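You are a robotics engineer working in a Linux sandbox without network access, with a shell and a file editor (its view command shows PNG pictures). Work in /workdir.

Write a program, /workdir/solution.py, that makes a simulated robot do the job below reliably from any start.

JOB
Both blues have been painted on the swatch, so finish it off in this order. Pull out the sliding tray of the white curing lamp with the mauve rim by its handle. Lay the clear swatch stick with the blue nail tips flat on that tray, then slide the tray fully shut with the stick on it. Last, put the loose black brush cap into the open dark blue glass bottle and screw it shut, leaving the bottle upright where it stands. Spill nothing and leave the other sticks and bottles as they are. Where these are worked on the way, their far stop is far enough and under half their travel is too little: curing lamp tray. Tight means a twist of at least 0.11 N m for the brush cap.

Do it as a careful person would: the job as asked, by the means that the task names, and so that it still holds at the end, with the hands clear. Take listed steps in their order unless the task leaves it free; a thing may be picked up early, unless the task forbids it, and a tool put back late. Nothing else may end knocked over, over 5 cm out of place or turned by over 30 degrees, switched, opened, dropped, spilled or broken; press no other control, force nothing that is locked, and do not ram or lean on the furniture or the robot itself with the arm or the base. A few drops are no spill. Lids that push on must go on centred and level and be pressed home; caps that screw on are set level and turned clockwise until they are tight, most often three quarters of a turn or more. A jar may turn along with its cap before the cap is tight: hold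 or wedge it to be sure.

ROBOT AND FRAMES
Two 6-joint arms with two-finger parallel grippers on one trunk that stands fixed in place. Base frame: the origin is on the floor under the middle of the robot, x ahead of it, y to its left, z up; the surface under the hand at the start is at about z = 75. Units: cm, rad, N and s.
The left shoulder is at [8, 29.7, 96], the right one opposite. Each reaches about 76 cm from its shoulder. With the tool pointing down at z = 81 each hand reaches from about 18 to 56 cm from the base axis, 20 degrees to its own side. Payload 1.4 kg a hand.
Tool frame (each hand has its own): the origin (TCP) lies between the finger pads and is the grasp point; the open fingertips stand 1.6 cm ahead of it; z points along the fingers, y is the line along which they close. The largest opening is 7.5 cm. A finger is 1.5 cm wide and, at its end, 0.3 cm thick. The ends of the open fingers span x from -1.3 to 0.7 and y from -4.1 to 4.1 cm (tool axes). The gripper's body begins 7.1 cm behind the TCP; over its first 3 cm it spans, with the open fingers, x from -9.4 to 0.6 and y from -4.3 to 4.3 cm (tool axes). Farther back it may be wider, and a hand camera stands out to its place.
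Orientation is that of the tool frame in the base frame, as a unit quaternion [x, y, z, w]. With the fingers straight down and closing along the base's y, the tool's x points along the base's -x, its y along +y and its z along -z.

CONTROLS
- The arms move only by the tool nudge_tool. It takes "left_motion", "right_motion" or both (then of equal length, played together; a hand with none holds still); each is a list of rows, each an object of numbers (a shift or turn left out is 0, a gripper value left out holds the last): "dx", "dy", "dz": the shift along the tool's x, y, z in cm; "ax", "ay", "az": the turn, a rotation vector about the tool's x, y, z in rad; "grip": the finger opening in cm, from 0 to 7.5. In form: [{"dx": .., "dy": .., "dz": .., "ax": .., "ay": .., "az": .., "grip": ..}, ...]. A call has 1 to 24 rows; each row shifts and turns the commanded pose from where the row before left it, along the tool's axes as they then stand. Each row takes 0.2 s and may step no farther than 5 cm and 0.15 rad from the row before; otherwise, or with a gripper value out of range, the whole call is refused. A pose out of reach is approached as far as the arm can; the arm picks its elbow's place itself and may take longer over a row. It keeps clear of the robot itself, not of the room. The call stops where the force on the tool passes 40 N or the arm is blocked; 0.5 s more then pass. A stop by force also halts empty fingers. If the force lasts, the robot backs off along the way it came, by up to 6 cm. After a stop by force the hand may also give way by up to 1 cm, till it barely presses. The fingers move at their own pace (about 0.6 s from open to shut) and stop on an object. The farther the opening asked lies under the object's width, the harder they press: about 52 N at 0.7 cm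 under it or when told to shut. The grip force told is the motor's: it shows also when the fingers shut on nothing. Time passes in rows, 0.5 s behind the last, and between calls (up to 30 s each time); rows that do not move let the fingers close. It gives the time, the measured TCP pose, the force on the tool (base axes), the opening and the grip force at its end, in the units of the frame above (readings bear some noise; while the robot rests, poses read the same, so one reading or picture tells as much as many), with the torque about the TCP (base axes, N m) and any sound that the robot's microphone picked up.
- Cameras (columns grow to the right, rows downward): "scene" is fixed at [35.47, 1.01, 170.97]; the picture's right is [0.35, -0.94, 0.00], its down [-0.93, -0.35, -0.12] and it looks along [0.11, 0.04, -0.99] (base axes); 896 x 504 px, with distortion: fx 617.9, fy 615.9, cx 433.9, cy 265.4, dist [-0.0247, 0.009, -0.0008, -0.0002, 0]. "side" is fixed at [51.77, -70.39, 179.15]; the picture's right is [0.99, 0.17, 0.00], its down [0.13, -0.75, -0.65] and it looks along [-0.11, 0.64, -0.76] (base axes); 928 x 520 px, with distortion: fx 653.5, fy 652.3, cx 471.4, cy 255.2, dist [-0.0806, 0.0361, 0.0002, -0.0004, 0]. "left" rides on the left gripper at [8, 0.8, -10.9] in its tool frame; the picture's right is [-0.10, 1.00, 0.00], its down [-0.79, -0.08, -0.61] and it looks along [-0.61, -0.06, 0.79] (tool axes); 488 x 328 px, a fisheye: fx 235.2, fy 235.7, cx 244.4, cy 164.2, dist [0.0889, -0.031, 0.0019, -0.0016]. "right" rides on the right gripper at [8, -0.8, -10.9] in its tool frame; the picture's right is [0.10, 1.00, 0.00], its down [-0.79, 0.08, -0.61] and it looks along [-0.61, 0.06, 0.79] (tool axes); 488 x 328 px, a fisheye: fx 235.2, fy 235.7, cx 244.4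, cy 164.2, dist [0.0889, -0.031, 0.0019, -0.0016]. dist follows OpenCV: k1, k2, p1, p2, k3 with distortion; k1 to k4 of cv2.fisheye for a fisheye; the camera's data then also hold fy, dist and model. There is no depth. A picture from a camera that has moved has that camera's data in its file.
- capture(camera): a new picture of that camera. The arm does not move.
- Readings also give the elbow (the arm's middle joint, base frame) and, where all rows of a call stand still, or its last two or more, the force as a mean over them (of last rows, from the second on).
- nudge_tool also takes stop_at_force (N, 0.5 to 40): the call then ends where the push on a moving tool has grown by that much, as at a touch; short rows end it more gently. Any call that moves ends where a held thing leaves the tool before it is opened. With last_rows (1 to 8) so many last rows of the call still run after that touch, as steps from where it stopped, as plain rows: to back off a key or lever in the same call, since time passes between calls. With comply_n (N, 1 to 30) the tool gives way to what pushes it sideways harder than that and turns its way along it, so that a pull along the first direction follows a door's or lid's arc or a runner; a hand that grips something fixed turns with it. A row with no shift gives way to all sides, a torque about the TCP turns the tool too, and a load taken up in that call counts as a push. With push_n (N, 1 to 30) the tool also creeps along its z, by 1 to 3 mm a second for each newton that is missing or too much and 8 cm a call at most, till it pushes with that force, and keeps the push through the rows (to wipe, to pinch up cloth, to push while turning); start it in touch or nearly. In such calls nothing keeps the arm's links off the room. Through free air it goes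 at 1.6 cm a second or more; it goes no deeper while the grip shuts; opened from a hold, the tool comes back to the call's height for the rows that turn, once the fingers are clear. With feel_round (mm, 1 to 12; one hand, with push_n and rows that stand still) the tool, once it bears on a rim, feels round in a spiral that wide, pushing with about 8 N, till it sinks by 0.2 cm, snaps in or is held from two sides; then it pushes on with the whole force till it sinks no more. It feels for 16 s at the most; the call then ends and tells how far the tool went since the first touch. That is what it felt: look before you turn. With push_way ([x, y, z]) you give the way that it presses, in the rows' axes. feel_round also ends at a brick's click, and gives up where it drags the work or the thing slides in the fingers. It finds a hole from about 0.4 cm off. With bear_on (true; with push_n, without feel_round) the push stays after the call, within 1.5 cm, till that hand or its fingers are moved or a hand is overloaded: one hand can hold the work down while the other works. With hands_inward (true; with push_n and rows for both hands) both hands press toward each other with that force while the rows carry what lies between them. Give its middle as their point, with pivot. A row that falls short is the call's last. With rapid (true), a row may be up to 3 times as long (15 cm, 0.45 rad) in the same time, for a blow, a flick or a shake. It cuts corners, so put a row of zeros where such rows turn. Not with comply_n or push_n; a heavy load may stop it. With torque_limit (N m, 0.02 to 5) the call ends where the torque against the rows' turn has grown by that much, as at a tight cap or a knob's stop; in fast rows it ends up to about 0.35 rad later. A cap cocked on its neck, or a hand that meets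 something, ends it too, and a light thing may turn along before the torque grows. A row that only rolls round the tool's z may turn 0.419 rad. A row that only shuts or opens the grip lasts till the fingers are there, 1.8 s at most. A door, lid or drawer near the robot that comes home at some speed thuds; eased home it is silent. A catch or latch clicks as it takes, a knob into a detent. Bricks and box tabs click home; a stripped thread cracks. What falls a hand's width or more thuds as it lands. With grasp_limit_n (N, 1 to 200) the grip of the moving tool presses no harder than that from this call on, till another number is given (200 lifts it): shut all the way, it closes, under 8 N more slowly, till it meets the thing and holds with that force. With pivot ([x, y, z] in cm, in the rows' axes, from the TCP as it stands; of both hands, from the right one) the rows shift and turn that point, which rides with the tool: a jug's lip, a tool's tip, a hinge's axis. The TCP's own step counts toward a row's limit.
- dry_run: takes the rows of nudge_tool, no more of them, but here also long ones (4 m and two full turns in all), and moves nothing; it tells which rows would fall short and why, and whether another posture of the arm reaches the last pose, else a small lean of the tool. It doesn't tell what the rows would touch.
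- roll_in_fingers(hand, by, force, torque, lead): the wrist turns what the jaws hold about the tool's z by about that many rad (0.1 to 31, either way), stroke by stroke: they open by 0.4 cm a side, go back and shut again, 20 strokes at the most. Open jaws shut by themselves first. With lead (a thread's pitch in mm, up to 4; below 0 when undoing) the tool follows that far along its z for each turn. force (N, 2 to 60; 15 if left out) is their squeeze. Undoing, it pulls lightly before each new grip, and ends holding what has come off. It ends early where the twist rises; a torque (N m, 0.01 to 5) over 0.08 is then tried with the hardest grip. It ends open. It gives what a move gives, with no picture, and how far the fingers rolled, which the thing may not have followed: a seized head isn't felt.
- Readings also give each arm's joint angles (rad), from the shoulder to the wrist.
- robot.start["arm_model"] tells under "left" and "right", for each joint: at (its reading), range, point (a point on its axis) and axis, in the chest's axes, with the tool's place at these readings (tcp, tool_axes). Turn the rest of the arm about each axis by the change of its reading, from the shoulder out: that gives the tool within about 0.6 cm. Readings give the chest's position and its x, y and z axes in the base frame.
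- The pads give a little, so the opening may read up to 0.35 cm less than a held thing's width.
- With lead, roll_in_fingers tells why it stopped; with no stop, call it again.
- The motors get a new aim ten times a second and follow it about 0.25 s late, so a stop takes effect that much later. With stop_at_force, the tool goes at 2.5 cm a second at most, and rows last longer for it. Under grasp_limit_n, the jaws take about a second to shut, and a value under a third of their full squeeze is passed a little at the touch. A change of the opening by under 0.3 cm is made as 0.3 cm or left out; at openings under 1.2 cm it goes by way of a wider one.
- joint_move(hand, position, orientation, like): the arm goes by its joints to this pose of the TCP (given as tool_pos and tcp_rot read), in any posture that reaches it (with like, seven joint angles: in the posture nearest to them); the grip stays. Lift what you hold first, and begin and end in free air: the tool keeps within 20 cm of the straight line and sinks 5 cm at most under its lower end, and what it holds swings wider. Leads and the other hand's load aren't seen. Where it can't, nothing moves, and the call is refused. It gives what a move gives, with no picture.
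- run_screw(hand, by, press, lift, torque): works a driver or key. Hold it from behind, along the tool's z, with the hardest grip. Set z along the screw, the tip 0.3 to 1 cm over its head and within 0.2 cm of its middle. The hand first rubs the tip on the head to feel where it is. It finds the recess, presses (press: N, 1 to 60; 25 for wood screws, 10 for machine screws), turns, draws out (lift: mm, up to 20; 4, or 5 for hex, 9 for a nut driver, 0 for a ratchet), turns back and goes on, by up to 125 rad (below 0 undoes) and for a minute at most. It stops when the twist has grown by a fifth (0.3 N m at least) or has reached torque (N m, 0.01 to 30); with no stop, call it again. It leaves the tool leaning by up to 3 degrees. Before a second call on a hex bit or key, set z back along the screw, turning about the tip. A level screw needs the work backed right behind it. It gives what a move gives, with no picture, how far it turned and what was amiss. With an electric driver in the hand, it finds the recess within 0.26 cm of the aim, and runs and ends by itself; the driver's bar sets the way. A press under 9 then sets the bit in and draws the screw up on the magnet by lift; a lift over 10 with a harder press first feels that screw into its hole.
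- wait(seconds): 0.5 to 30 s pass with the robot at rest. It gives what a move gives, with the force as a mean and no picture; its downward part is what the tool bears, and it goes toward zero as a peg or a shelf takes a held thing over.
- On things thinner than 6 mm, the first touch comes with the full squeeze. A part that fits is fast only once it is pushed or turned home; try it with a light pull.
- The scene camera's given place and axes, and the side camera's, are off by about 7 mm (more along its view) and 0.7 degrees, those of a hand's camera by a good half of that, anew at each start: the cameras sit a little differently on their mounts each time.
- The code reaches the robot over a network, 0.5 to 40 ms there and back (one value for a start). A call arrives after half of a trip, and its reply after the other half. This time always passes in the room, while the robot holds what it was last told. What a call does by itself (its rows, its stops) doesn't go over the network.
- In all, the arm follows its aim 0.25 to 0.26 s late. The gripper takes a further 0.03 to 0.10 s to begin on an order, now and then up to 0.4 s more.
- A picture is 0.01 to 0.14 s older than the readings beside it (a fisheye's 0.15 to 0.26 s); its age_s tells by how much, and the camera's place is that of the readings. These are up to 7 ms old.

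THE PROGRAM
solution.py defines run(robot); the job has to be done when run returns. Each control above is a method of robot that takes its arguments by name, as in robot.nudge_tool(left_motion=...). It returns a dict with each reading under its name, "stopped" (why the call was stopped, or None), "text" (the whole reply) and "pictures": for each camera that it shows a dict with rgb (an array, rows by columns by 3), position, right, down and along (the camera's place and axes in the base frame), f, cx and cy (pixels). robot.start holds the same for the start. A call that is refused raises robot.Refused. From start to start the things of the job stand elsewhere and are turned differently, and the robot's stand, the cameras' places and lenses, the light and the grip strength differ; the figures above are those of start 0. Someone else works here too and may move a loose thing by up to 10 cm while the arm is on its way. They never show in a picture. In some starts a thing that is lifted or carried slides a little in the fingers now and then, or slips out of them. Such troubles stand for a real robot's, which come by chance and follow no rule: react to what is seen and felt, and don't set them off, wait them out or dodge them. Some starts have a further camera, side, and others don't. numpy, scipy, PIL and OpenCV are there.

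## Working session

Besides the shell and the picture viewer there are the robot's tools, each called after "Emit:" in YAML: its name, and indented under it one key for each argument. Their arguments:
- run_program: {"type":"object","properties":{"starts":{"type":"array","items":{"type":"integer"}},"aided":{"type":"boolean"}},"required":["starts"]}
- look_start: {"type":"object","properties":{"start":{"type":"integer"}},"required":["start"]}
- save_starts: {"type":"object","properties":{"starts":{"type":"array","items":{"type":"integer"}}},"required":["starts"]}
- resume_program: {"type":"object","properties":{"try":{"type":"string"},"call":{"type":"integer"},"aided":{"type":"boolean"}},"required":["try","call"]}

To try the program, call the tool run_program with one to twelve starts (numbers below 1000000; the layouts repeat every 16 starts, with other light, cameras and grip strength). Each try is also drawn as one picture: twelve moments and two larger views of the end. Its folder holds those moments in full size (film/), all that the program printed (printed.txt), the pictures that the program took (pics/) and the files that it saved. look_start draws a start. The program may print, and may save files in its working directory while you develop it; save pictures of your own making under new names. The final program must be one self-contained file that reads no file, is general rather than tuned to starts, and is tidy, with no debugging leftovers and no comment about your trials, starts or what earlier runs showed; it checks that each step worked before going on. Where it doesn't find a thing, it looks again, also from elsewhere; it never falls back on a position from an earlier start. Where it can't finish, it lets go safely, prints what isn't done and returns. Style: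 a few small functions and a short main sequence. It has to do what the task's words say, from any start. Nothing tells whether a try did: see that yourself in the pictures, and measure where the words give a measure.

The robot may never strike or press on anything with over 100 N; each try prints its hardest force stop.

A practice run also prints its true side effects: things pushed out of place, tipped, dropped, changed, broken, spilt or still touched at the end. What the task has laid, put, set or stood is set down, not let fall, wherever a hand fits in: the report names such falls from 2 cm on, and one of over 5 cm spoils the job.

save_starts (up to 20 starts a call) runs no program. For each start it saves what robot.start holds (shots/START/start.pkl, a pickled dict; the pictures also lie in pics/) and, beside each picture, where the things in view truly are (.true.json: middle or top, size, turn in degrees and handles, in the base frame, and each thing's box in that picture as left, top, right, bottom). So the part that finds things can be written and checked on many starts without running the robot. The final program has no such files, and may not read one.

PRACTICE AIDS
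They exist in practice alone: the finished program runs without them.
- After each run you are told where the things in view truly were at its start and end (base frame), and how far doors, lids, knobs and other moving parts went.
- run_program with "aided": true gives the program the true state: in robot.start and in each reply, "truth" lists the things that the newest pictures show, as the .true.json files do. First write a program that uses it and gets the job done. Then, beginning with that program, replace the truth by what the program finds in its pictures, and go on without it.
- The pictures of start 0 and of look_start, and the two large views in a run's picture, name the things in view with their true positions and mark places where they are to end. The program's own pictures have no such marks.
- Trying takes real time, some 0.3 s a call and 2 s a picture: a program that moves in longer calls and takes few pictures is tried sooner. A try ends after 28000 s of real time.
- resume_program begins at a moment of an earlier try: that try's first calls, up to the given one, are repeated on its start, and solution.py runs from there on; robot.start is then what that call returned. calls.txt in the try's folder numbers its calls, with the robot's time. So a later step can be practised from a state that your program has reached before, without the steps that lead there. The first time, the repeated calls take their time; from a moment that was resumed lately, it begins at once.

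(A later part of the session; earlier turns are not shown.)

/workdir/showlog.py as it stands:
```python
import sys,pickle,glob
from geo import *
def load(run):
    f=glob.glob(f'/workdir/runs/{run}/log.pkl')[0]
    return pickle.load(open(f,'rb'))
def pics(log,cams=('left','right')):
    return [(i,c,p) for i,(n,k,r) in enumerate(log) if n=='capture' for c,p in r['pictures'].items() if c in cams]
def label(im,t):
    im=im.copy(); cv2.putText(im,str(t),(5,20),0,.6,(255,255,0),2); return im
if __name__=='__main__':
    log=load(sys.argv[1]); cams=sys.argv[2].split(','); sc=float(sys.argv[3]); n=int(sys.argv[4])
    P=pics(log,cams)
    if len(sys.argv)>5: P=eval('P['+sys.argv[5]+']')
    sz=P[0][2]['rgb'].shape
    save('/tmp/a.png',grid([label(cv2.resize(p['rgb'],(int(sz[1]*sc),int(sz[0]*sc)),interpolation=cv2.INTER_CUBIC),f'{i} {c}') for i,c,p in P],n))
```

```bash
cd /workdir && cat dev/calib.py dev/see.py
```

```text
# ---------------------------------------------------------------- calibration

SURVEY = {"right": [(34, -10, 89, -25, -30), (50, -5, 93, 15, 22), (39, -16, 93, 90, 10),
                    (35, -7, 91, 22, 32), (35, -21, 89, -80, 10), (36, -4, 90, -72, -40)],
          "left": [(34, 14, 92, 90, -42), (38, 10, 90, 35, 34), (55, 14, 93, -14, 20),
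                   (33, -5, 90, 14, 0), (36, 14, 93, -65, 35), (34, 15, 90, -60, -15)]}
FINGERTIP = np.array([0.4, 0.2, 1.6])      # the corner that a hand camera sees, its y counted from the pad


def texture(rgb, blur):
    lab = cv2.cvtColor(np.float32(rgb) / 255, cv2.COLOR_RGB2Lab)
    return cv2.GaussianBlur(lab, (0, 0), blur) - cv2.GaussianBlur(lab, (0, 0), 4 * blur)


def peak(scores):
    """The best place in a map of match scores, from its middle, with a matrix that weighs a miss. None if there is none."""
    _, best, _, (u, v) = cv2.minMaxLoc(scores)
    if best < 0.6 or min(u, v) == 0 or max(u, v) == len(scores) - 1:
        return None
    near = scores[v - 1:v + 2, u - 1:u + 2].astype(float)
    mixed = (near[0, 2] + near[2, 0] - near[0, 0] - near[2, 2]) / 4
    curve = np.array([[2 * best - near[1, 0] - near[1, 2], mixed], [mixed, 2 * best - near[0, 1] - near[2, 1]]])
    sharp, ways = np.linalg.eigh(curve)
    if sharp[0] <= 1e-6:
        return None
    offset = np.linalg.solve(curve, [near[1, 2] - near[1, 0], near[2, 1] - near[0, 1]]) / 2
    sharp[sharp < 0.15 * sharp[1]] = 0
    return np.array([u, v]) - len(scores) // 2 + np.clip(offset, -1, 1), (ways * np.sqrt(sharp / (1.03 - best))).T


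def tie_points(picture, other, half, search, blur):
    """Patches of the table top that a hand's picture shares with another picture."""
    height, width = picture.clear.shape
    pixels = np.dstack(np.meshgrid(np.arange(width), np.arange(height))).astype(float)
    table = picture.hit(picture.rays(pixels), TABLE)
    usable = (other.sample(other.clear, table) * picture.clear > 0.99) & (table[..., 0] > 20)
    usable &= np.linalg.norm(table - picture.pose[:3, 3], axis=-1) < 55
    expected, reach = texture(other.sample(other.rgb, table), blur), half + search
    seen = cv2.copyMakeBorder(texture(picture.rgb, blur), *[reach] * 4, cv2.BORDER_CONSTANT)
    ties = []
    for v in range(half, height - half, half + 2):
        for u in range(half, width - half, half + 2):
            patch = np.s_[v - half:v + half + 1, u - half:u + half + 1]
            if usable[patch].all() and expected[patch].std() > 0.25:
                found = peak(cv2.matchTemplate(seen[v:v + 2 * reach + 1, u:u + 2 * reach + 1], expected[patch], cv2.TM_CCOEFF_NORMED))
                if found:
                    ties.append((table[v, u], pixels[v, u] + found[0], found[1] * 2 * blur))
    if len(ties) < 8:
        return None
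    points, found, weights = map(np.array, zip(*ties))
    return picture, other, (points - other.pose[:3, 3]) @ other.pose[:3, :3], found, weights


def find_fingers(arm, pictures):
    """Mask the open fingers in a hand's pictures; give their tips in the tool frame and in the pictures."""
    light = np.percentile([picture.rgb.mean(2) for picture in pictures], 60, axis=0).astype(np.float32)
    tips = FINGERTIP * [[1, -1, 1], [1, 1, 1]] + np.outer([-0.5, 0.5], [0, arm.read("opening"), 0])
    pixels = []
    for u, v in pictures[0].project(apply(pictures[0].pose @ np.linalg.inv(arm.camera), tips)).astype(int):
        window = cv2.resize(light[v - 25:v + 25, u - 25:u + 25], None, fx=4, fy=4, interpolation=cv2.INTER_CUBIC)
        limit = (np.median(window[:40]) + np.percentile(window, 4)) / 2
        _, parts, stats, _ = cv2.connectedComponentsWithStats(np.uint8(window < limit))
        rows, columns = np.nonzero(parts == 1 + stats[1:, 4].argmax())
        pixels.append(np.array([columns[rows < rows.min() + 8].mean(), rows.min()]) / 4 + [u - 25.4, v - 25.4])
    arm.clear[:] = cv2.erode(np.float32(light > 0.55 * np.median(light[:120])), np.ones((7, 7)))
    return tips, np.array(pixels)


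def calibrate(arms, scene, shots):
    """Find the arms' joint offsets and all cameras' places from how their pictures fit together on the table top.

    Gives the share of the hands' pictures that agree with the result.
    """
    own = [[shot for shot in shots if shot.arm is arm] for arm in arms]
    fingers = [find_fingers(arm, pictures) for arm, pictures in zip(arms, own)]
    pairs = [(shot, scene) for shot in shots] + [pair for pictures in own for pair in zip(pictures, pictures[-1:] + pictures)]
    pairs += list(zip(*own))
    spread = np.r_[Arm.SPREAD, Arm.SPREAD, 0.7, 0.7, 1.2, [0.012] * 3]

    def misses(errors, ties):
        *own_errors, mount = np.split(errors * spread, [15, 30])
        for arm, values in zip(arms, own_errors):
            arm.assume(values)
        scene.pose = scene.told @ frame(mount[:3], turn(mount[3:]))
        for shot in shots:
            shot.pose = shot.arm.true_pose(shot.angles, shot.way) @ shot.arm.camera
        return [np.einsum("nij,nj->ni", weights, picture.project(other.hit(rays, TABLE)) - found)
                for picture, other, rays, found, weights in ties]

    def cost(errors, ties, scale):
        miss = np.vstack(misses(errors, ties))
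        size = np.linalg.norm(miss, axis=1, keepdims=True) / scale + 1e-9
        tips = [pictures[0].project(apply(pictures[0].pose @ np.linalg.inv(arm.camera), points)) - pixels
                for arm, pictures, (points, pixels) in zip(arms, own, fingers)]
        return np.r_[(0.3 * miss * np.sqrt(np.log1p(size ** 2)) / size).ravel(), 2 * np.ravel(tips), errors]

    errors = np.zeros(36)
    for half, search, blur, scales in ((20, 32, 2.0, (20, 6)), (14, 12, 1.5, (3,)), (10, 4, 1.2, (1,))):
        ties = [tie for pair in pairs if (tie := tie_points(*pair, half, search, blur))]
        if not ties:
            return 0.0
        for scale in scales:
            errors = least_squares(cost, errors, args=(ties, scale), max_nfev=12, ftol=1e-4).x
    note('calib', errors[:15], errors[15:30], errors[30:])
    agreeing = [(np.linalg.norm(miss, axis=1) < 1.5).sum() for miss in misses(errors, ties)]
    return np.mean([sum(count for count, tie in zip(agreeing, ties) if shot in tie[:2]) > 40 for shot in shots])


# ---------------------------------------------------------------- finding things

def rod(a, b, radius):
    """The corners of a cylinder from a to b."""
    across = np.linalg.svd([np.subtract(b, a)])[2][1:]
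    angles = np.linspace(0, 2 * np.pi, 24, endpoint=False)
    ring = radius * np.c_[np.cos(angles), np.sin(angles)] @ across
    return np.vstack([ring + a, ring + b])


def slab(xs, ys, zs):
    return np.array([[x, y, z] for x in xs for y in ys for z in zs], float)


# Each shape lists convex parts with their colours. Its frame stands on the ground under it, with x along its yaw.
HANDLE_SHAPE = [("mauve", rod((0, -2.95, 1.5), (0, 2.95, 1.5), 0.35)), ("mauve", slab((2.05, 2.5), (-7.7, 7.7), (1.0, 1.8))),
          *[("mauve", rod((0, y, 1.5), (2.1, y, 1.5), 0.35)) for y in (-2.95, 2.95)]]
RIM_SHAPE = [*[("mauve", slab((2.95, 3.15), (8.5 * side, 10.05 * side), (0.75, 7.2))) for side in (-1, 1)],
       ("mauve", np.vstack([slab((2.95, 3.15), (-y, y), (z,)) for y, z in ((9.9, 6.95), (9.0, 8.4), (7.0, 9.2))]))]
STICK_SHAPE = [("navy", slab((-2.3, -0.14), (-0.5, 0.5), (0.3, 0.4))), ("cyan", slab((1.06, 3.22), (-0.5, 0.5), (0.3, 0.4)))]
CAP_SHAPE = [("black", rod((-1.85, 0, 0.95), (1.85, 0, 0.95), 0.92)), ("navy", rod((1.85, 0, 0.95), (4.15, 0, 0.95), 0.22)),
       ("black", rod((4.15, 0, 0.95), (5.1, 0, 0.95), 0.17))]
BOTTLE_SHAPE = [("polish", rod((0, 0, 2.4), (0, 0, 2.7), 1.35))]
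GLINT = {"black": 0.4, "polish": 1.2}       # half the width of the highlights that hide a colour


def ramp(values, low, high):
    return np.clip((values - low) / (high - low), 0, 1)


def colours(picture):
    """How surely each pixel has each colour, judged against the grey of the table top."""
    table = np.dstack([*np.meshgrid(np.arange(24, 56, 0.5), np.arange(-25, 35, 0.5)), np.full((120, 64), TABLE)])
    seen = picture.sample(picture.rgb, table)[picture.sample(picture.clear, table) > 0.99]
    grey = np.median(seen if len(seen) > 50 else picture.rgb.reshape(-1, 3), axis=0)
    red, green, blue = np.moveaxis(np.log((cv2.GaussianBlur(np.float32(picture.rgb), (0, 0), 0.6) + 6) / np.float32(grey + 6)), -1, 0)
    bluish, greenish = ramp(blue - red, 0.2, 0.6), ramp((green - red) / np.maximum(blue - red, 0.1), 0.35, 0.55)
    dark = ramp(-(red + green) / 2, 0.45, 0.9)
    return {"navy": bluish * (1 - greenish), "cyan": bluish * greenish, "polish": bluish * (1 - greenish),
            "black": dark * (1 - bluish),
            "mauve": ramp((red + blue) / 2 - green, 0.04, 0.12) * ramp(abs(blue - red), 0.3, 0.2) * (1 - dark)}


def stand(place):
    """The frame of a place, which is x, y, the ground's z, and the yaw in degrees."""
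    return frame(place[:3], turn([0, 0, np.radians(place[3])]))


def disc(radius):
    return cv2.getStructuringElement(cv2.MORPH_ELLIPSE, (int(radius) * 2 + 1,) * 2)


def outlines(shape, place, eye, level):
    """The parts of a shape at a place as an eye sees them on a level plane, from that place."""
    for colour, corners in shape:
        ways = apply(stand(place), corners) - eye
        yield colour, (eye + ways * (level - eye[2]) / np.minimum(ways[:, 2:], -1))[:, :2] - place[:2]


def match(picture, shape, place, reach, spins, pixel):
    """Where a shape fits a picture best within `reach` of a place, and how well, from 0 to 1."""
    eye, level = picture.pose[:3, 3], place[2] + np.mean([corners[:, 2].mean() for _, corners in shape])
    half = int(min(max(np.hypot(*points.T).max() for _, points in outlines(shape, place, eye, level)) + 1.5, 20) / pixel)
    steps = np.arange(-half - int(reach / pixel), half + int(reach / pixel) + 1) * pixel
    plane = np.dstack([*np.meshgrid(place[0] + steps, place[1] + steps), np.full((len(steps),) * 2, level)])
    steep = np.linalg.norm(plane - eye, axis=-1)[half:-half, half:-half] < 1.7 * (eye[2] - level)
    seen = {colour: cv2.morphologyEx(picture.sample(picture.colours[colour] * picture.clear, plane), cv2.MORPH_CLOSE,
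                                     disc(GLINT.get(colour, 0) / pixel)) for colour in dict(shape)}
    best = -1, place
    for spin in spins:
        drawn, scores = {colour: np.zeros((2 * half + 1,) * 2, np.float32) for colour in seen}, np.float32(steep)
        for colour, points in outlines(shape, place + [0, 0, 0, spin], eye, level):
            cv2.fillConvexPoly(drawn[colour], cv2.convexHull(np.int32((points / pixel + half) * 16)), 1, shift=4)
        for colour, mask in drawn.items():
            shared, around = (cv2.matchTemplate(seen[colour], area, cv2.TM_CCORR) for area in (mask, cv2.dilate(mask, disc(1 / pixel))))
            scores *= np.maximum(2 * shared / (around + mask.sum() + 1), 0) ** (1 / len(seen))
        _, score, _, (u, v) = cv2.minMaxLoc(cv2.GaussianBlur(scores, (0, 0), 1))
        if score > best[0]:
            best = score, place + [steps[half + u], steps[half + v], 0, spin]
    return best


def locate(picture, shape, place, reach, swing=180):
    """Look for a shape within `reach` cm and `swing` degrees of a place. Gives the fit, from 0 to 1, and the place."""
    if not hasattr(picture, "colours"):
        picture.colours = colours(picture)
    place = np.array(place, float)
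    for reach, swing, step, pixel in ((reach, swing, 10, 0.25), (0.8, min(swing, 8), 2, 0.08), (0.25, min(swing, 1.5), 0.5, 0.04)):
        score, place = match(picture, shape, place, reach, np.arange(-(swing // step), swing // step + 1) * step, pixel)
    return score, place
```

```bash
cd /workdir && cat dev/bench.py dev/job1.py dev/e7.py dev/debug.py dev/layouts.py
```

```text
# ---------------------------------------------------------------- the bench

Thing = namedtuple("Thing", "name shape swing least ends width grips", defaults=[None] * 3)
LAMP = Thing("lamp", HANDLE_SHAPE + RIM_SHAPE, 30, 0.7)
BOTTLE = Thing("bottle", BOTTLE_SHAPE, 0, 0.7)
STICK = Thing("swatch stick", STICK_SHAPE, 180, 0.6, (-6.3, 6.3), 1.2, (0, 2, -2))
CAP = Thing("brush cap", CAP_SHAPE, 180, 0.68, (-1.85, 5.1), 1.85, (0,))
PULL, BED = 12.0, 1.2       # how far the tray is pulled out, and the height of its bed over the table


class Bench:
    """The two arms, the fixed camera, and the places of the lamp and the bottle, which the hands keep clear of."""

    def __init__(self, robot):
        self.robot = robot
        self.arms = self.right, self.left = Arm(robot, "right"), Arm(robot, "left")
        self.scene = self.lamp = self.bottle = None
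        self.pulled = 0.0

    def park(self):
        for arm in self.arms:
            arm.park()

    def overview(self):
        self.park()
        picture = Picture(self.robot.capture(camera="scene")["pictures"]["scene"])
        picture.pose = self.scene.pose if self.scene else picture.told
        return picture

    def tour(self):
        pictures = []
        for arm in self.arms:
            for *place, yaw, pitch in SURVEY[arm.side]:
                arm.swing(arm.posture(tool_pose(place, yaw, pitch)))
                pictures.append(arm.look())
            arm.park()
        return pictures

    def survey(self):
        self.scene, pictures = self.overview(), self.tour()
        if calibrate(self.arms, self.scene, pictures) < 0.5:
            raise Failed("the cameras' pictures don't fit together")
        self.lamp, self.bottle = (self.find(thing, [self.scene, *pictures]) for thing in (LAMP, BOTTLE))

    def find(self, thing, pictures=()):
        """Where a thing is: from the pictures at hand, else from the fixed camera, else from a tour of the hands."""
        for look in (lambda: pictures, lambda: [self.overview()], self.tour):
            fits = [locate(picture, thing.shape, [48, 3, TABLE, 0], 33, thing.swing) for picture in look()]
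            score, place = max(fits, key=lambda fit: fit[0], default=(0, None))
            note('find', thing.name, score, place)
            if score > thing.least:
                return place
        raise Failed(f"the {thing.name} can't be found")

    def clear(self, points):
        """Whether points keep off the robot's base, the lamp with its tray and neighbours, and the bottle."""
        x, y, z = apply(np.linalg.inv(stand(self.lamp)), points).T
        side, off = abs(y), np.hypot(*(points[:, :2] - self.bottle[:2]).T)
        base = (points[:, 0] < 18.7) & (z > 6) & (z < 17)
        lamp = (x > np.where(side < 11.5, 2.6, -1)) & (z < 10) & ((side > 7.5) | (z > 6))
        tray = (x > -self.pulled - 1.5) & (side < 8.3) & (z < BED)
        return not np.any(base | lamp | tray | (z < -0.1) | (off < 2.15) & (z < 4.2) | (off < 1.3) & (z < 5.8))

    def free(self, arm, poses, points):
        """Whether an arm can take points that ride on its tool through poses."""
        return all(self.clear(apply(pose, points)) for pose in poses[:1] + route(poses, 1.5)) and arm.reaches(poses)


# ---------------------------------------------------------------- taking up and laying down

def view(arm, target, height, back, yaw, pitch):
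    """The tool's pose that has its camera `height` over a target and `back` from it."""
    pose = tool_pose([0, 0, 0], yaw, pitch)
    return shifted(pose, target[:3] + height * UP - back * heading(yaw) - (pose @ arm.camera)[:3, 3])


def grasps(bench, arm, thing, place, pitches, flips=(0, 180)):
    """The free ways to take a lying thing by its sides, with the fingertips on the ground."""
    for along, pitch, flip in product(thing.grips, pitches, flips):
        corner = TIP if pitch >= 0 else TIP - [1.1, 0, 0]
        pose = tool_pose(place[:3] + along * heading(place[3]), place[3] + flip, pitch, corner)
        pose = shifted(pose, -0.4 * np.sign(pitch) * heading(place[3] + flip))
        if bench.free(arm, [raised(pose), pose], hull(thing.width + 1.6)):
            yield pose


def carries(bench, arm, thing, place, pitches, goals):
    """The free ways to carry a lying thing, low over the table, to one of the goals: each a list of the tool's poses."""
    for grasp in grasps(bench, arm, thing, place, pitches):
        hold = np.linalg.inv(stand(place)) @ grasp
        load = np.vstack([hull(thing.width + 1.6), apply(np.linalg.inv(hold), np.outer(np.linspace(*thing.ends, 9), [1, 0, 0]) + 0.2 * UP)])
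        for goal in goals:
            end = stand(goal) @ hold
            lifts = [shifted(pose, (TABLE + 3 - ground) * UP) for pose, ground in ((grasp, place[2]), (end, goal[2]))]
            if bench.free(arm, [lifts[0], lifts[1], end, raised(end)], load):
                yield [grasp, *lifts, end]


def approach(bench, arm, thing, plan):
    """Bring a hand over a thing, until it sees the thing where `plan` had it. Gives the plan's poses, or None."""
    place = bench.find(thing)
    for _ in range(5):
        poses = plan(place)
        if poses is None:
            return None
        arm.grip(7.5)
        arm.travel(raised(poses[0]))
        score, seen = locate(arm.look(), thing.shape, place, 11)
        note('approach', thing.name, score, seen, place)
        if score < thing.least:
            place = bench.find(thing)
        elif np.linalg.norm(seen[:2] - place[:2]) > 1.0 or heading(seen[3]) @ heading(place[3]) < 0.99:
            place = seen
        elif (better := plan(place := seen)) and np.linalg.norm(gap(better[0], poses[0])[1]) < 0.15:
            return better
    raise Failed(f"the {thing.name} doesn't show the same place twice")


def holds(arm, thing):
    return abs(arm.read("opening") - thing.width + 0.1) < 0.35


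def take(arm, thing, grasp):
    """Set the fingertips on the ground beside a thing and close them on it. True if they hold it."""
    arm.grip(thing.width + 1.6)
    arm.move(shifted(grasp, 2.5 * UP))
    arm.glide(shifted(grasp, 0.5 * UP))
    arm.press(2)
    note('touch', apply(arm.pose(), TIP) - apply(grasp, TIP), arm.read('force'))
    arm.grip(0, 14)
    note('took', arm.read('opening'), arm.read('grasp_force'), apply(arm.pose(), TIP) - apply(grasp, TIP))
    return holds(arm, thing)


def let_go(arm, thing):
    arm.grip(thing.width + 1.6)
    arm.move(shifted(arm.true_pose(arm.aim), 3 * UP))
    arm.rise()


def carry(arm, thing, poses):
    """Take a thing at the first pose and lay it down at the last. True if it stayed in the hand."""
    grasp, *lifts, end = poses
    done = take(arm, thing, grasp) and all(arm.move(pose, 1.2) for pose in lifts) and holds(arm, thing)
    if done:
        arm.glide(shifted(end, 0.4 * UP))
        arm.press(1)
        note('laid', apply(arm.pose(), TIP) - apply(end, TIP), arm.read('force'))
    let_go(arm, thing)
    return done


def make_room(bench, arm, thing, goals):
    """Move a thing from where it can't be taken the right way to a free spot."""
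    plan = lambda place: next(carries(bench, arm, thing, place, (20, 5, -5, -15, -25), goals), None)
    poses = approach(bench, arm, thing, plan)
    if poses is None:
        raise Failed(f"the hand can't get at the {thing.name}")
    carry(arm, thing, poses)


# ---------------------------------------------------------------- the tray and the stick

def by_lamp(bench, x, y, z, yaw):
    """A place given in the lamp's frame, whose origin lies on the table under the shut tray's handle."""
    return np.r_[apply(stand(bench.lamp), [x, y, z]), bench.lamp[3] + yaw]


def measure_tray(bench):
    """Look where the lamp stands and how far its tray is out. Gives the handle's place."""
    arm = bench.left
    for back, yaw in ((16, -15), (19, 0), (18, -30)):
        arm.travel(view(arm, by_lamp(bench, -0.4 * bench.pulled, 0, 0, 0), 18, back, yaw, 30))
        picture = arm.look()
        rim_score, rim = locate(picture, RIM_SHAPE, bench.lamp, 6, 15)
        for out in (bench.pulled, 0, 4, 8, 12):
            score, handle = locate(picture, HANDLE_SHAPE, rim - np.r_[out * heading(rim[3]), 0], 2.5, 0)
            note('tray', rim_score, rim, score, handle)
            if min(rim_score, score) > 0.6:
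                bench.lamp, bench.pulled = rim, (rim - handle)[:3] @ heading(rim[3])
                return handle
    raise Failed("the tray's handle can't be found")


def hold_lamp(bench):
    """Bear down on the lamp's top with the right hand, beside the buttons."""
    *spot, yaw = by_lamp(bench, 5.2, -6.7, 9.2, 45)
    arm, pose = bench.right, tool_pose(spot, yaw, 66, TIP)
    arm.grip(0, 10)
    arm.travel(shifted(pose, 3 * UP))
    arm.glide(shifted(pose, 0.6 * UP))
    arm.press(10, bear_on=True)
    note('hold', apply(arm.pose(), TIP) - spot, arm.read('force'))


def slide_tray(bench, handle, way):
    """Take the handle by its two ends and slide it `way` cm into the lamp, while the other hand holds the lamp."""
    arm = bench.left

    def at(x, z=0.0):
        return tool_pose(apply(stand(handle), [x + 0.1, 0, z + 0.5]), handle[3], 39, TIP)

    arm.travel(at(-4.5, 1.5))
    arm.glide(at(-2), lag=2)
    arm.glide(at(0))
    note('handle', arm.grip(0, 40))
    if abs(arm.read("opening") - 6.5) < 0.4:
        hold_lamp(bench)
        arm.glide(at(way - 1.5 * np.sign(way)), 0.8, 2.5)
        lampstate(bench, 'most')
        arm.glide(at(way), 0.25, 1.2)
        lampstate(bench, 'all')
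        bench.right.rise()
        bench.right.park()
        bench.right.grip(7.5)
    arm.grip(7.5)
    arm.move(shifted(arm.pose(), -2 * heading(handle[3]) + UP))


def move_tray(bench, out):
    """Slide the tray until it is seen to stand about `out` cm out."""
    for _ in range(4):
        handle = measure_tray(bench)
        if abs(bench.pulled - out) < (1.3 if out else 0.3):
            return
        slide_tray(bench, handle, bench.pulled - out + (0 if out else 0.5))
        bench.pulled = out
    raise Failed("the tray doesn't slide all the way")


def stick_plan(bench, place):
    goals = [by_lamp(bench, 9.3 - bench.pulled, 0, BED, yaw + flip) for yaw in (-50, -40, -60, -30) for flip in (0, 180)]
    return next(carries(bench, bench.left, STICK, place, (35,), goals), None)


def shift_stick(bench):
    goals = [np.array([x, bench.lamp[1] + 14, TABLE, yaw + flip]) for x, yaw, flip in product((36, 32), (-70, -90), (0, 180))]
    make_room(bench, bench.left, STICK, goals)


def open_tray(bench):
    """Pull the tray out, with the stick out of its way."""
    for _ in range(3):
        bench.pulled = PULL
        if bench.clear(apply(stand(bench.find(STICK)), slab(np.linspace(*STICK.ends, 9), (-1, 1), (0.2,))) ):
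            break
        bench.pulled = 0.0
        shift_stick(bench)
    bench.pulled = 0.0
    move_tray(bench, PULL)


def lay_stick(bench):
    for _ in range(6):
        poses = approach(bench, bench.left, STICK, lambda place: stick_plan(bench, place))
        if poses is None:
            shift_stick(bench)
        elif carry(bench.left, STICK, poses):
            score, place = locate(bench.left.look(), STICK.shape, by_lamp(bench, 9.3 - bench.pulled, 0, BED, 0), 6)
            note('on bed', score, apply(np.linalg.inv(stand(bench.lamp)), place[:3]) + [bench.pulled, 0, 0], place[3])
            return
    raise Failed("the stick doesn't get onto the tray")

def run(robot):
    b=Bench(robot); b.survey()
    open_tray(b); lampstate(b,'opened')
    lay_stick(b)
    move_tray(b,0); b.park(); lampstate(b,'end')


# ---- development only
import pickle as _pickle, time as _time, traceback as _tb
np.set_printoptions(precision=2, suppress=True, linewidth=170)
class _Spy:
    def __init__(s, robot):
        s._r = robot; s.start = robot.start; s.Refused = robot.Refused; s.log = [('start', {}, robot.start)]; s.out = open('notes.txt', 'w')
    def __getattr__(s, name):
        def call(**k):
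            r = getattr(s._r, name)(**k); s.log.append((name, k, r))
            if r.get('stopped'): note('STOP', name, r['stopped'])
            for key in r:
                if 'sound' in key or 'heard' in key or 'short' in key: note(key, r[key])
            return r
        return call
_spy = None
def note(*a):
    if _spy: print(len(_spy.log) - 1, *a, file=_spy.out, flush=True)
def keep(name, value):
    if _spy: _spy.log[-1][2].setdefault('kept', {})[name] = value
def truth(name, k=0):
    for n, _, r in _spy.log[::-1]:
        T = sorted([t for t in r.get('truth', []) if t['name'] == name], key=lambda t: t.get('centre', [0])[0])
        if T and (name != 'brush cap' or T[0]['centre'][0] < 52): return T[k]
def lampstate(b,t):
    r=b.robot.capture(camera='scene')
    if 'truth' in r:
        try: T=truth('curing lamp tray'); note('   LAMP',t,T['now'],T['handles'],T['axis'])
        except Exception: note('   LAMP unseen')
_run = run
_look = Arm.look
def _kept_look(self):
    p = _look(self); keep('pose', p.pose); keep('tool', self.pose()); keep('state', (self.angles(), self.way, None)); return p
Arm.look = _kept_look
def run(robot):
    global _spy
    _spy = _Spy(robot)
    try: _run(_spy)
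    except Exception: _tb.print_exc()
    finally: _pickle.dump(_spy.log, open('log.pkl', 'wb'))
import sys,time; sys.path.insert(0,'/workdir')
from dev.off import *
from showlog import load
LAY=[(61.8,14.5,45.8,19.4,-151,46.3,1.4),(61.8,4.5,30.8,6.5,-102,32,-10.4),(61.8,9.5,32.1,6.1,-165,43.3,-6.2),(61.8,14.5,35.1,25.3,-42,39.4,-16.6),(61.8,9.5,34,10.5,149,31.8,-7.5),(61.8,4.5,28.2,13.2,93,31.5,-14.3),(61.8,14.5,35.9,24.7,13,39.3,-1.8),(61.8,9.5,38.2,20.4,-88,36.6,-9.5),(56.8,9.5,25.8,4,-41,32.8,-10.2),(56.8,9.5,23.9,11.5,34,35.9,-10.5),(61.8,4.5,47,8.5,-5,38.9,-9.5),(56.8,4.5,38.9,11,16,30.9,-24.7),(61.8,9.5,46.4,11.6,104,35.9,-4.1),(61.8,9.5,44.6,18.4,121,37.5,-18.3),(61.8,9.5,27.3,14.4,125,40.8,-3.5),(56.8,9.5,39.5,5.4,152,42.4,-20.7)]
start=load('014_start0')[0][2]
def bench(mod,k):
    b=mod.Bench(Fake(start)); hx,hy,sx,sy,syaw,bx,by=LAY[k]
    b.lamp=np.array([hx-.3,hy,75,0]); b.bottle=np.array([bx,by,75,0])
    return b,np.array([sx,sy,75,syaw]),np.array([hx-21.75,hy-24.7,75,0])
def yp(T): return '%.0f/%.0f'%(np.degrees(np.arctan2(-T[0,1],T[1,1])),np.degrees(np.arctan2(-T[2,0],-T[2,2])))
```

```bash
cd /workdir && ls runs | tail -8 && grep -v 'calib' runs/015_start9/notes.txt | tail -70 && python3 - <<'E'
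from showlog import load
L=load('015_start9')
for i,(n,k,r) in enumerate(L):
    if 'push_n' in k:
        print(i,n,k); print(r['text'])
        print(L[i-1][2]['text'])
        print(L[i+1][2]['text'])
E
```

```text
012_start0
012_start11
013_start0
013_start11
014_start0
014_start11
015_start0
015_start9
52 find lamp 0.7377017140388489 [56.96 10.71 75.    0.5 ]
52 find bottle 0.9410107135772705 [35.54 -9.63 75.    0.  ]
52 find swatch stick 0 None
59 find swatch stick 0.8460246324539185 [23.38 12.38 75.   34.  ]
64 tray 0.7543854117393494 [56.42 10.58 75.    0.  ] 0.6997538208961487 [56.55 10.58 75.    0.  ]
68    glide [-1.57 -1.37 -1.52] [-4.7  2.   0.8]
69    glide [ 1.21 -1.96  1.78] [-4.6  1.8  0.5]
70    glide [-1.56  0.46 -0.14] [-4.   1.9  2.6]
71    glide [-1.13 -0.36 -0.06] [-5.1  2.1  2.1]
72    glide [ 0.58 -1.47  0.93] [-6.1  2.   2.6]
73    glide [ 0.07 -1.76  0.46] [-4.7  1.7  1.5]
74    glide [-2.61 -0.48  0.37] [-4.3  1.6  1.1]
75    glide [ 0.12 -0.84  0.6 ] [-6.   2.5  1.3]
76    glide [-0.99 -0.61  0.13] [-5.9  3.3  1.1]
77    glide [-0.61 -2.92  0.96] [-5.   2.3  1.6]
78    glide [-0.52 -0.42 -0.1 ] [-6.   2.5  2.1]
79 handle 6.49
84    glide [ 0.27  0.   -0.43] [-0.2  0.3  1.6]
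85    glide [0.69 0.42 2.32] [1.9 0.6 2.1]
86    glide [ 0.02 -1.03  0.67] [-1.8 -0.8  2.1]
87    glide [ 0.44 -1.04  1.36] [0.2 0.8 2.2]
88    glide [ 0.2  -0.58  1.24] [-0.2 -0.1  1.6]
89 hold [ 0.1  -0.01 -0.11] [-0.8 -0.2  1.3]
90    glide [ 5.15 -0.99  0.17] [ 7.2 -2.7 -4.1]
91    glide [4.66 0.48 0.7 ] [ 9.8 -3.4 -5.1]
92    glide [3.38 2.65 0.45] [ 2.3 -0.9 -3.5]
93    glide [3.8  2.82 1.25] [ 8.6 -2.8 -3.9]
94    glide [3.42 3.69 1.07] [ 6.7 -2.5 -5.1]
95    glide [1.92 2.88 1.3 ] [10.9 -1.9 -4.3]
96    glide [2.62 2.29 1.12] [ 7.6 -0.8 -2.2]
97    glide [2.62 2.05 1.29] [ 5.5 -1.6 -3.9]
98    glide [2.21 2.34 0.91] [ 6.7 -1.6 -2. ]
99    glide [4.11 1.23 0.96] [ 6.9  0.2 -2.1]
100    glide [0.81 1.3  1.31] [ 7.1 -3.   0.5]
101    glide [1.79 1.73 1.15] [ 6.6 -0.7 -0.1]
102    glide [2.69 1.08 1.18] [ 7.3 -0.1 -1.2]
103    glide [1.6  0.95 1.29] [ 2.7  1.5 -0.2]
104    LAMP most 3.44 [[46.5, 10.0, 76.5]] [-1.0, 0.01, 0.0]
105    glide [1.42 0.76 1.19] [ 5.9 -0.7  0.4]
106    glide [3.47 0.75 1.1 ] [ 7.  -0.4  1.1]
107    glide [1.21 0.82 1.35] [ 5.6 -1.3  0. ]
108    glide [1.85 0.94 1.07] [7.3 0.3 0.3]
109    glide [1.5  0.53 1.  ] [ 6.9 -0.4 -0.3]
110    glide [2.24 0.24 1.01] [ 6.7  0.8 -0.5]
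111    glide [ 2.48 -0.07  1.03] [7.8 0.1 0.5]
112    LAMP all 4.13 [[45.2, 9.9, 76.5]] [-1.0, 0.01, 0.0]
124 tray 0.6425070762634277 [49.38 15.17 75.   17.  ] 0.2301536351442337 [41.36 13.84 75.   17.  ]
124 tray 0.6425070762634277 [49.38 15.17 75.   17.  ] 0.32912158966064453 [46.52 11.63 75.   17.  ]
124 tray 0.6425070762634277 [49.38 15.17 75.   17.  ] 0.3454308807849884 [44.96 10.96 75.   17.  ]
124 tray 0.6425070762634277 [49.38 15.17 75.   17.  ] 0.4139082133769989 [44.87 10.29 75.   17.  ]
124 tray 0.6425070762634277 [49.38 15.17 75.   17.  ] 0.2301536351442337 [41.36 13.84 75.   17.  ]
129 tray 0.0 [ 49.38   3.54  75.   -19.5 ] 0.21782726049423218 [ 41.49   8.34  75.   -19.5 ]
129 tray 0.0 [ 49.38   3.54  75.   -19.5 ] 0.13637834787368774 [ 46.59   7.08  75.   -19.5 ]
129 tray 0.0 [ 49.38   3.54  75.   -19.5 ] 0.24139070510864258 [ 44.13   8.42  75.   -19.5 ]
129 tray 0.0 [ 49.38   3.54  75.   -19.5 ] 0.26849818229675293 [ 44.58   9.75  75.   -19.5 ]
129 tray 0.0 [ 49.38   3.54  75.   -19.5 ] 0.21782726049423218 [ 41.49   8.34  75.   -19.5 ]
134 tray 0.5848768949508667 [49.38 16.22 75.   -1.  ] 1.559778085144292e-17 [35.48 17.75 75.   -1.  ]
134 tray 0.5848768949508667 [49.38 16.22 75.   -1.  ] 0.33751335740089417 [46.92 15.47 75.   -1.  ]
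134 tray 0.5848768949508667 [49.38 16.22 75.   -1.  ] 0.5883720517158508 [44.8  12.75 75.   -1.  ]
134 tray 0.5848768949508667 [49.38 16.22 75.   -1.  ] 0.32994571328163147 [42.63 14.66 75.   -1.  ]
134 tray 0.5848768949508667 [49.38 16.22 75.   -1.  ] 1.559778085144292e-17 [35.48 17.75 75.   -1.  ]
89 nudge_tool {'right_motion': [{'dz': 0.0}, {'dz': 0.0}], 'push_n': 10, 'push_way': [0.9137223035762485, 0.005936055735093938, 0.4062958876269527], 'bear_on': True}
time: 160.8
left_tool_pos: [56.62, 9.54, 77.32]
left_tcp_rot: [-0.005, 0.941, 0.003, 0.339]
left_force: [-4.1, 1.2, 1.5]
left_mean force: [-4.05, 1.81, 2.06]
left_wrist_torque: [-0.06, -0.12, 0.06]
left_opening: 6.49
left_grasp_force: 40.6
left_joint angles: [0.443, 0.888, 0.0, 1.499, 0.117, 1.857, 0.36]
left_elbow: [26.3, 20.41, 112.6]
right_tool_pos: [59.61, 3.01, 88.28]
right_tcp_rot: [-0.303, 0.747, 0.227, 0.547]
right_force: [-0.8, -0.2, 1.3]
right_mean force: [-2.29, -0.79, 3.51]
right_still pressing with: 10
right_wrist_torque: [-0.06, 0.12, -0.04]
right_opening: 0.0
right_grasp_force: 0.0
right_joint angles: [0.483, 0.812, 0.0, 1.607, -0.532, 1.29, -0.082]
right_elbow: [24.7, -20.22, 114.2]
right joints allow a turn about the tool's z of: [2.094, 0.0]
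chest position: [-0.01, -0.01, 96.01]
chest axes: [[1.0, 0.0, 0.0001], [0.0, 1.0, 0.0], [-0.0001, 0.0, 1.0]]
time: 159.9
left_tool_pos: [56.62, 9.54, 77.32]
left_tcp_rot: [-0.005, 0.941, 0.003, 0.339]
left_force: [-5.0, 0.8, 2.0]
left_wrist_torque: [-0.08, -0.11, 0.08]
left_opening: 6.49
left_grasp_force: 40.3
left_joint angles: [0.443, 0.888, 0.0, 1.499, 0.117, 1.857, 0.36]
left_elbow: [26.3, 20.41, 112.6]
right_tool_pos: [59.53, 2.96, 89.11]
right_tcp_rot: [-0.303, 0.747, 0.227, 0.547]
right_force: [-0.2, -0.1, 1.6]
right_wrist_torque: [-0.04, 0.07, -0.03]
right_opening: 0.0
right_grasp_force: 0.0
right_joint angles: [0.483, 0.791, 0.0, 1.606, -0.51, 1.29, -0.082]
right_elbow: [24.4, -20.28, 114.58]
right joints allow a turn about the tool's z of: [2.094, 0.0]
chest position: [-0.01, -0.01, 96.01]
chest axes: [[1.0, 0.0, 0.0001], [0.0, 1.0, 0.0], [-0.0001, 0.0, 1.0]]
time: 162.2
left_tool_pos: [56.28, 9.37, 77.39]
left_tcp_rot: [-0.005, 0.937, 0.002, 0.349]
left_force: [7.2, -2.7, -4.1]
left_wrist_torque: [-0.15, -0.02, -0.19]
left_opening: 6.49
left_grasp_force: 39.9
left_joint angles: [0.452, 0.871, 0.0, 1.545, 0.068, 1.868, 0.361]
left_elbow: [26.0, 20.31, 112.98]
right_tool_pos: [60.05, 3.31, 88.18]
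right_tcp_rot: [-0.302, 0.734, 0.229, 0.564]
right_force: [-5.4, -3.0, 4.8]
right_still pressing with: 10
right_wrist_torque: [-0.04, 0.13, -0.07]
right_opening: 0.0
right_grasp_force: 0.0
right_joint angles: [0.485, 0.838, 0.0, 1.607, -0.6, 1.288, -0.082]
right_elbow: [25.09, -19.89, 113.7]
left joints allow a turn about the tool's z of: [0.0, -1.571]
chest position: [0.0, -0.01, 96.01]
chest axes: [[1.0, 0.0, 0.0], [0.0, 1.0, 0.0], [0.0, 0.0, 1.0]]
```

```bash
cd /workdir; cat showlog.py; cat dev/off.py dev/cache.py dev/tsee.py
```

```text
import sys,pickle,glob
from geo import *
def load(run):
    f=glob.glob(f'/workdir/runs/{run}/log.pkl')[0]
    return pickle.load(open(f,'rb'))
def pics(log,cams=('left','right')):
    return [(i,c,p) for i,(n,k,r) in enumerate(log) if n=='capture' for c,p in r['pictures'].items() if c in cams]
def label(im,t):
    im=im.copy(); cv2.putText(im,str(t),(5,20),0,.6,(255,255,0),2); return im
if __name__=='__main__':
    log=load(sys.argv[1]); cams=sys.argv[2].split(','); sc=float(sys.argv[3]); n=int(sys.argv[4])
    P=pics(log,cams)
    if len(sys.argv)>5: P=eval('P['+sys.argv[5]+']')
    sz=P[0][2]['rgb'].shape
    save('/tmp/a.png',grid([label(cv2.resize(p['rgb'],(int(sz[1]*sc),int(sz[0]*sc)),interpolation=cv2.INTER_CUBIC),f'{i} {c}') for i,c,p in P],n))
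import sys,pickle,types,glob; sys.path.insert(0,'/workdir')
import numpy as np
np.set_printoptions(precision=2,suppress=True,linewidth=170)
def module(*parts):
    m=types.ModuleType('sol'); m.__dict__['note']=lambda *a:None; m.__dict__['keep']=lambda *a:None
    for p in parts: exec(compile(open(f'/workdir/dev/{p}.py').read(),f'/workdir/dev/{p}.py','exec'),m.__dict__)
    return m
class Fake:
    def __init__(s,start): s.start=start
import sys; sys.path.insert(0,'/workdir')
from recal import *
import os
def cached(run,mod,force=False):
    log,arms,scene,shots,P=rebuild(run,mod); f=f'/tmp/cal_{run}.pkl'
    if force or not os.path.exists(f):
        keep=[]; mod.note=lambda *a:keep.append(a); ok=mod.calibrate(arms,scene,shots); e=np.concatenate(keep[-1][1:]); mod.note=lambda *a:None
        print(run,ok,(e**2).sum(),'\n',e[:15],'\n',e[15:30],e[30:])
        pickle.dump((e,scene.pose,[shots[0].clear,shots[6].clear]),open(f,'wb'))
    e,scene.pose,clear=pickle.load(open(f,'rb'))
    for k,a in enumerate(arms): a.assume(e[15*k:15*k+15]*a.SPREAD); a.clear=clear[k]
    repose(P,scene)
    for p in P.values():
        if hasattr(p,'arm'): p.clear=p.arm.clear
    return log,arms,scene,shots,P
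RUNS=['011_start21','011_start28','011_start3','011_start17']+['010_start2','010_start3','010_start8','010_start11','010_start21','010_start28','008_start1','009_start0']
def true(log):
    T={}
    for n,k,r in log[:62]:
        for t in r.get('truth',[]):
            if t['name']=='brush cap' and t['centre'][0]>50: continue
            T.setdefault(t['name'],t)
    return T
if __name__=='__main__':
    mod=module('core','calib')
    for r in RUNS[int(sys.argv[1])::2]: cached(r,mod,True)
import sys; sys.path.insert(0,'/workdir')
from dev.cache import *
mod=module('core','calib','see'); mod.LAMP_SHAPE=mod.HANDLE_SHAPE+mod.RIM_SHAPE; which=sys.argv[1].split(',')
for run in eval('RUNS['+sys.argv[2]+']'):
    log,arms,scene,shots,P=cached(run,mod); T=true(log); L=[p for p in P.values() if p.cam!='scene' and p.i<60]
    t=T['blue swatch stick']; c=T['brush cap']['centre']; h=T['curing lamp tray']['handles'][0]
    things=dict(HANDLE=([*h[:2],75,0],20),RIM=([*h[:2],75,0],20),LAMP=([*h[:2],75,0],20),STICK=([*t['centre'][:2],75,t['yaw']],180),CAP=([c[0]-1.65,c[1],75,0],180),BOTTLE=([*T['blue polish bottle']['centre'][:2],75,0],0))
    for name in which:
        tr,sw=things[name]; out=[]; t0=time.time()
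        for p in [scene]+L:
            s,pl=mod.locate(p,getattr(mod,name+'_SHAPE'),[40,0,75,0] if name in('STICK','CAP','BOTTLE') else [60,10,75,0],35 if name in('STICK','CAP','BOTTLE') else 25,sw); d=pl-tr; d[3]=(d[3]+180)%360-180
            e=p.pose[:3,3]-pl[:3]; out.append((s,p.i,d,np.degrees(np.arctan2(np.hypot(*e[:2]),e[2]))))
        good=[o for o in out if np.hypot(*o[2][:2])<1.5 and abs(o[2][3])<20]; bad=max([o[0] for o in out if not any(o is g for g in good)]+[0])
        print(run[4:],name,'false %.2f'%bad,'%.1fs'%((time.time()-t0)/len(out)),' | '.join('%d:%.2f %.0f° %.0f,%.0f,%.1f'%(i,s,a,d[0]*10,d[1]*10,d[3]) for s,i,d,a in good if s>.5 and a<50),flush=True)
```

```bash
cd /workdir && python3 - <<'E'
from showlog import load
L=load('015_start9')
for i in range(87,116):
    n,k,r=L[i]
    if 'right_tool_pos' in r: print(i,n,r['time'],r['right_tool_pos'],r['right_force'],r.get('right_still pressing with'),r['left_tool_pos'],r['left_force'],r.get('stopped'))
E
ls runs/015_start9 runs/015_start9/film; python3 showlog.py 015_start9 scene 1 2 1:
```

```text
87 nudge_tool 159.2 [59.58, 2.88, 89.6] [0.2, 0.8, 2.2] None [56.62, 9.54, 77.32] [-4.1, 1.8, 2.5] None
88 nudge_tool 159.9 [59.53, 2.96, 89.11] [-0.2, -0.1, 1.6] None [56.62, 9.54, 77.32] [-5.0, 0.8, 2.0] None
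89 nudge_tool 160.8 [59.61, 3.01, 88.28] [-0.8, -0.2, 1.3] 10 [56.62, 9.54, 77.32] [-4.1, 1.2, 1.5] None
90 nudge_tool 162.2 [60.05, 3.31, 88.18] [-5.4, -3.0, 4.8] 10 [56.28, 9.37, 77.39] [7.2, -2.7, -4.1] None
91 nudge_tool 163.1 [60.08, 3.37, 88.24] [-0.8, -1.3, 1.8] 10 [55.47, 9.52, 77.43] [9.8, -3.4, -5.1] None
92 nudge_tool 163.9 [60.04, 3.45, 88.2] [-2.9, -1.5, 2.8] 10 [54.58, 9.74, 77.39] [2.3, -0.9, -3.5] None
93 nudge_tool 164.6 [60.02, 3.47, 88.19] [-4.1, -2.4, 3.5] 10 [53.86, 9.76, 77.46] [8.6, -2.8, -3.9] None
94 nudge_tool 165.3 [60.01, 3.48, 88.19] [-4.2, -2.2, 3.2] 10 [53.06, 9.85, 77.43] [6.7, -2.5, -5.1] None
95 nudge_tool 166.0 [60.0, 3.49, 88.19] [-3.3, -1.4, 3.4] 10 [52.15, 9.77, 77.44] [10.9, -1.9, -4.3] None
96 nudge_tool 166.7 [60.0, 3.5, 88.19] [-4.8, -2.6, 2.5] 10 [51.46, 9.72, 77.42] [7.6, -0.8, -2.2] None
97 nudge_tool 167.4 [60.0, 3.5, 88.18] [-3.4, -2.4, 3.5] 10 [50.7, 9.69, 77.42] [5.5, -1.6, -3.9] None
98 nudge_tool 168.2 [60.0, 3.5, 88.18] [-4.2, -1.5, 3.6] 10 [49.9, 9.72, 77.37] [6.7, -1.6, -2.0] None
99 nudge_tool 168.9 [60.0, 3.5, 88.18] [-3.3, -2.0, 2.7] 10 [49.33, 9.61, 77.37] [6.9, 0.2, -2.1] None
100 nudge_tool 169.6 [60.0, 3.5, 88.18] [-3.2, -2.6, 3.1] 10 [48.24, 9.62, 77.39] [7.1, -3.0, 0.5] None
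101 nudge_tool 170.3 [60.0, 3.51, 88.18] [-3.7, -2.5, 2.9] 10 [47.58, 9.67, 77.37] [6.6, -0.7, -0.1] None
102 nudge_tool 171.0 [60.0, 3.51, 88.18] [-5.4, -2.2, 3.6] 10 [46.91, 9.6, 77.36] [7.3, -0.1, -1.2] None
103 nudge_tool 171.8 [60.0, 3.51, 88.18] [-3.1, -2.4, 3.4] 10 [46.04, 9.59, 77.36] [2.7, 1.5, -0.2] None
105 nudge_tool 172.5 [60.01, 3.51, 88.18] [-3.6, -2.5, 3.0] 10 [45.81, 9.57, 77.35] [5.9, -0.7, 0.4] None
106 nudge_tool 173.2 [60.01, 3.51, 88.18] [-3.9, -2.2, 4.2] 10 [45.8, 9.57, 77.34] [7.0, -0.4, 1.1] None
107 nudge_tool 173.9 [60.01, 3.51, 88.18] [-3.0, -2.4, 2.7] 10 [45.36, 9.58, 77.36] [5.6, -1.3, 0.0] None
108 nudge_tool 174.6 [60.01, 3.51, 88.18] [-3.2, -2.7, 2.5] 10 [45.21, 9.59, 77.33] [7.3, 0.3, 0.3] None
109 nudge_tool 175.3 [60.02, 3.52, 88.18] [-3.4, -2.1, 4.1] 10 [44.96, 9.55, 77.32] [6.9, -0.4, -0.3] None
110 nudge_tool 176.1 [60.02, 3.52, 88.18] [-3.7, -1.2, 4.3] 10 [44.82, 9.52, 77.32] [6.7, 0.8, -0.5] None
111 nudge_tool 176.8 [60.02, 3.52, 88.18] [-3.3, -1.3, 2.7] 10 [44.63, 9.49, 77.32] [7.8, 0.1, 0.5] None
113 nudge_tool 178.1 [59.74, 3.12, 95.73] [-0.2, 0.1, -3.2] None [44.62, 9.49, 77.32] [6.0, 1.0, 0.8] None
114 nudge_tool 178.8 [59.69, 3.19, 95.67] [-0.3, -0.1, -2.4] None [44.61, 9.49, 77.32] [5.9, 0.3, 0.2] None
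115 nudge_tool 184.0 [28.29, -44.06, 99.14] [-0.6, 1.0, -0.3] None [44.54, 9.48, 77.32] [6.4, 0.6, 1.3] None
runs/015_start9:
calls.txt
film
film.png
log.pkl
notes.txt
pics
printed.txt
solution.py

runs/015_start9/film:
00_0s.png
01_10s.png
02_30s.png
03_41s.png
04_55s.png
05_74s.png
06_85s.png
07_133s.png
08_149s.png
09_167s.png
10_187s.png
11_205s.png
```

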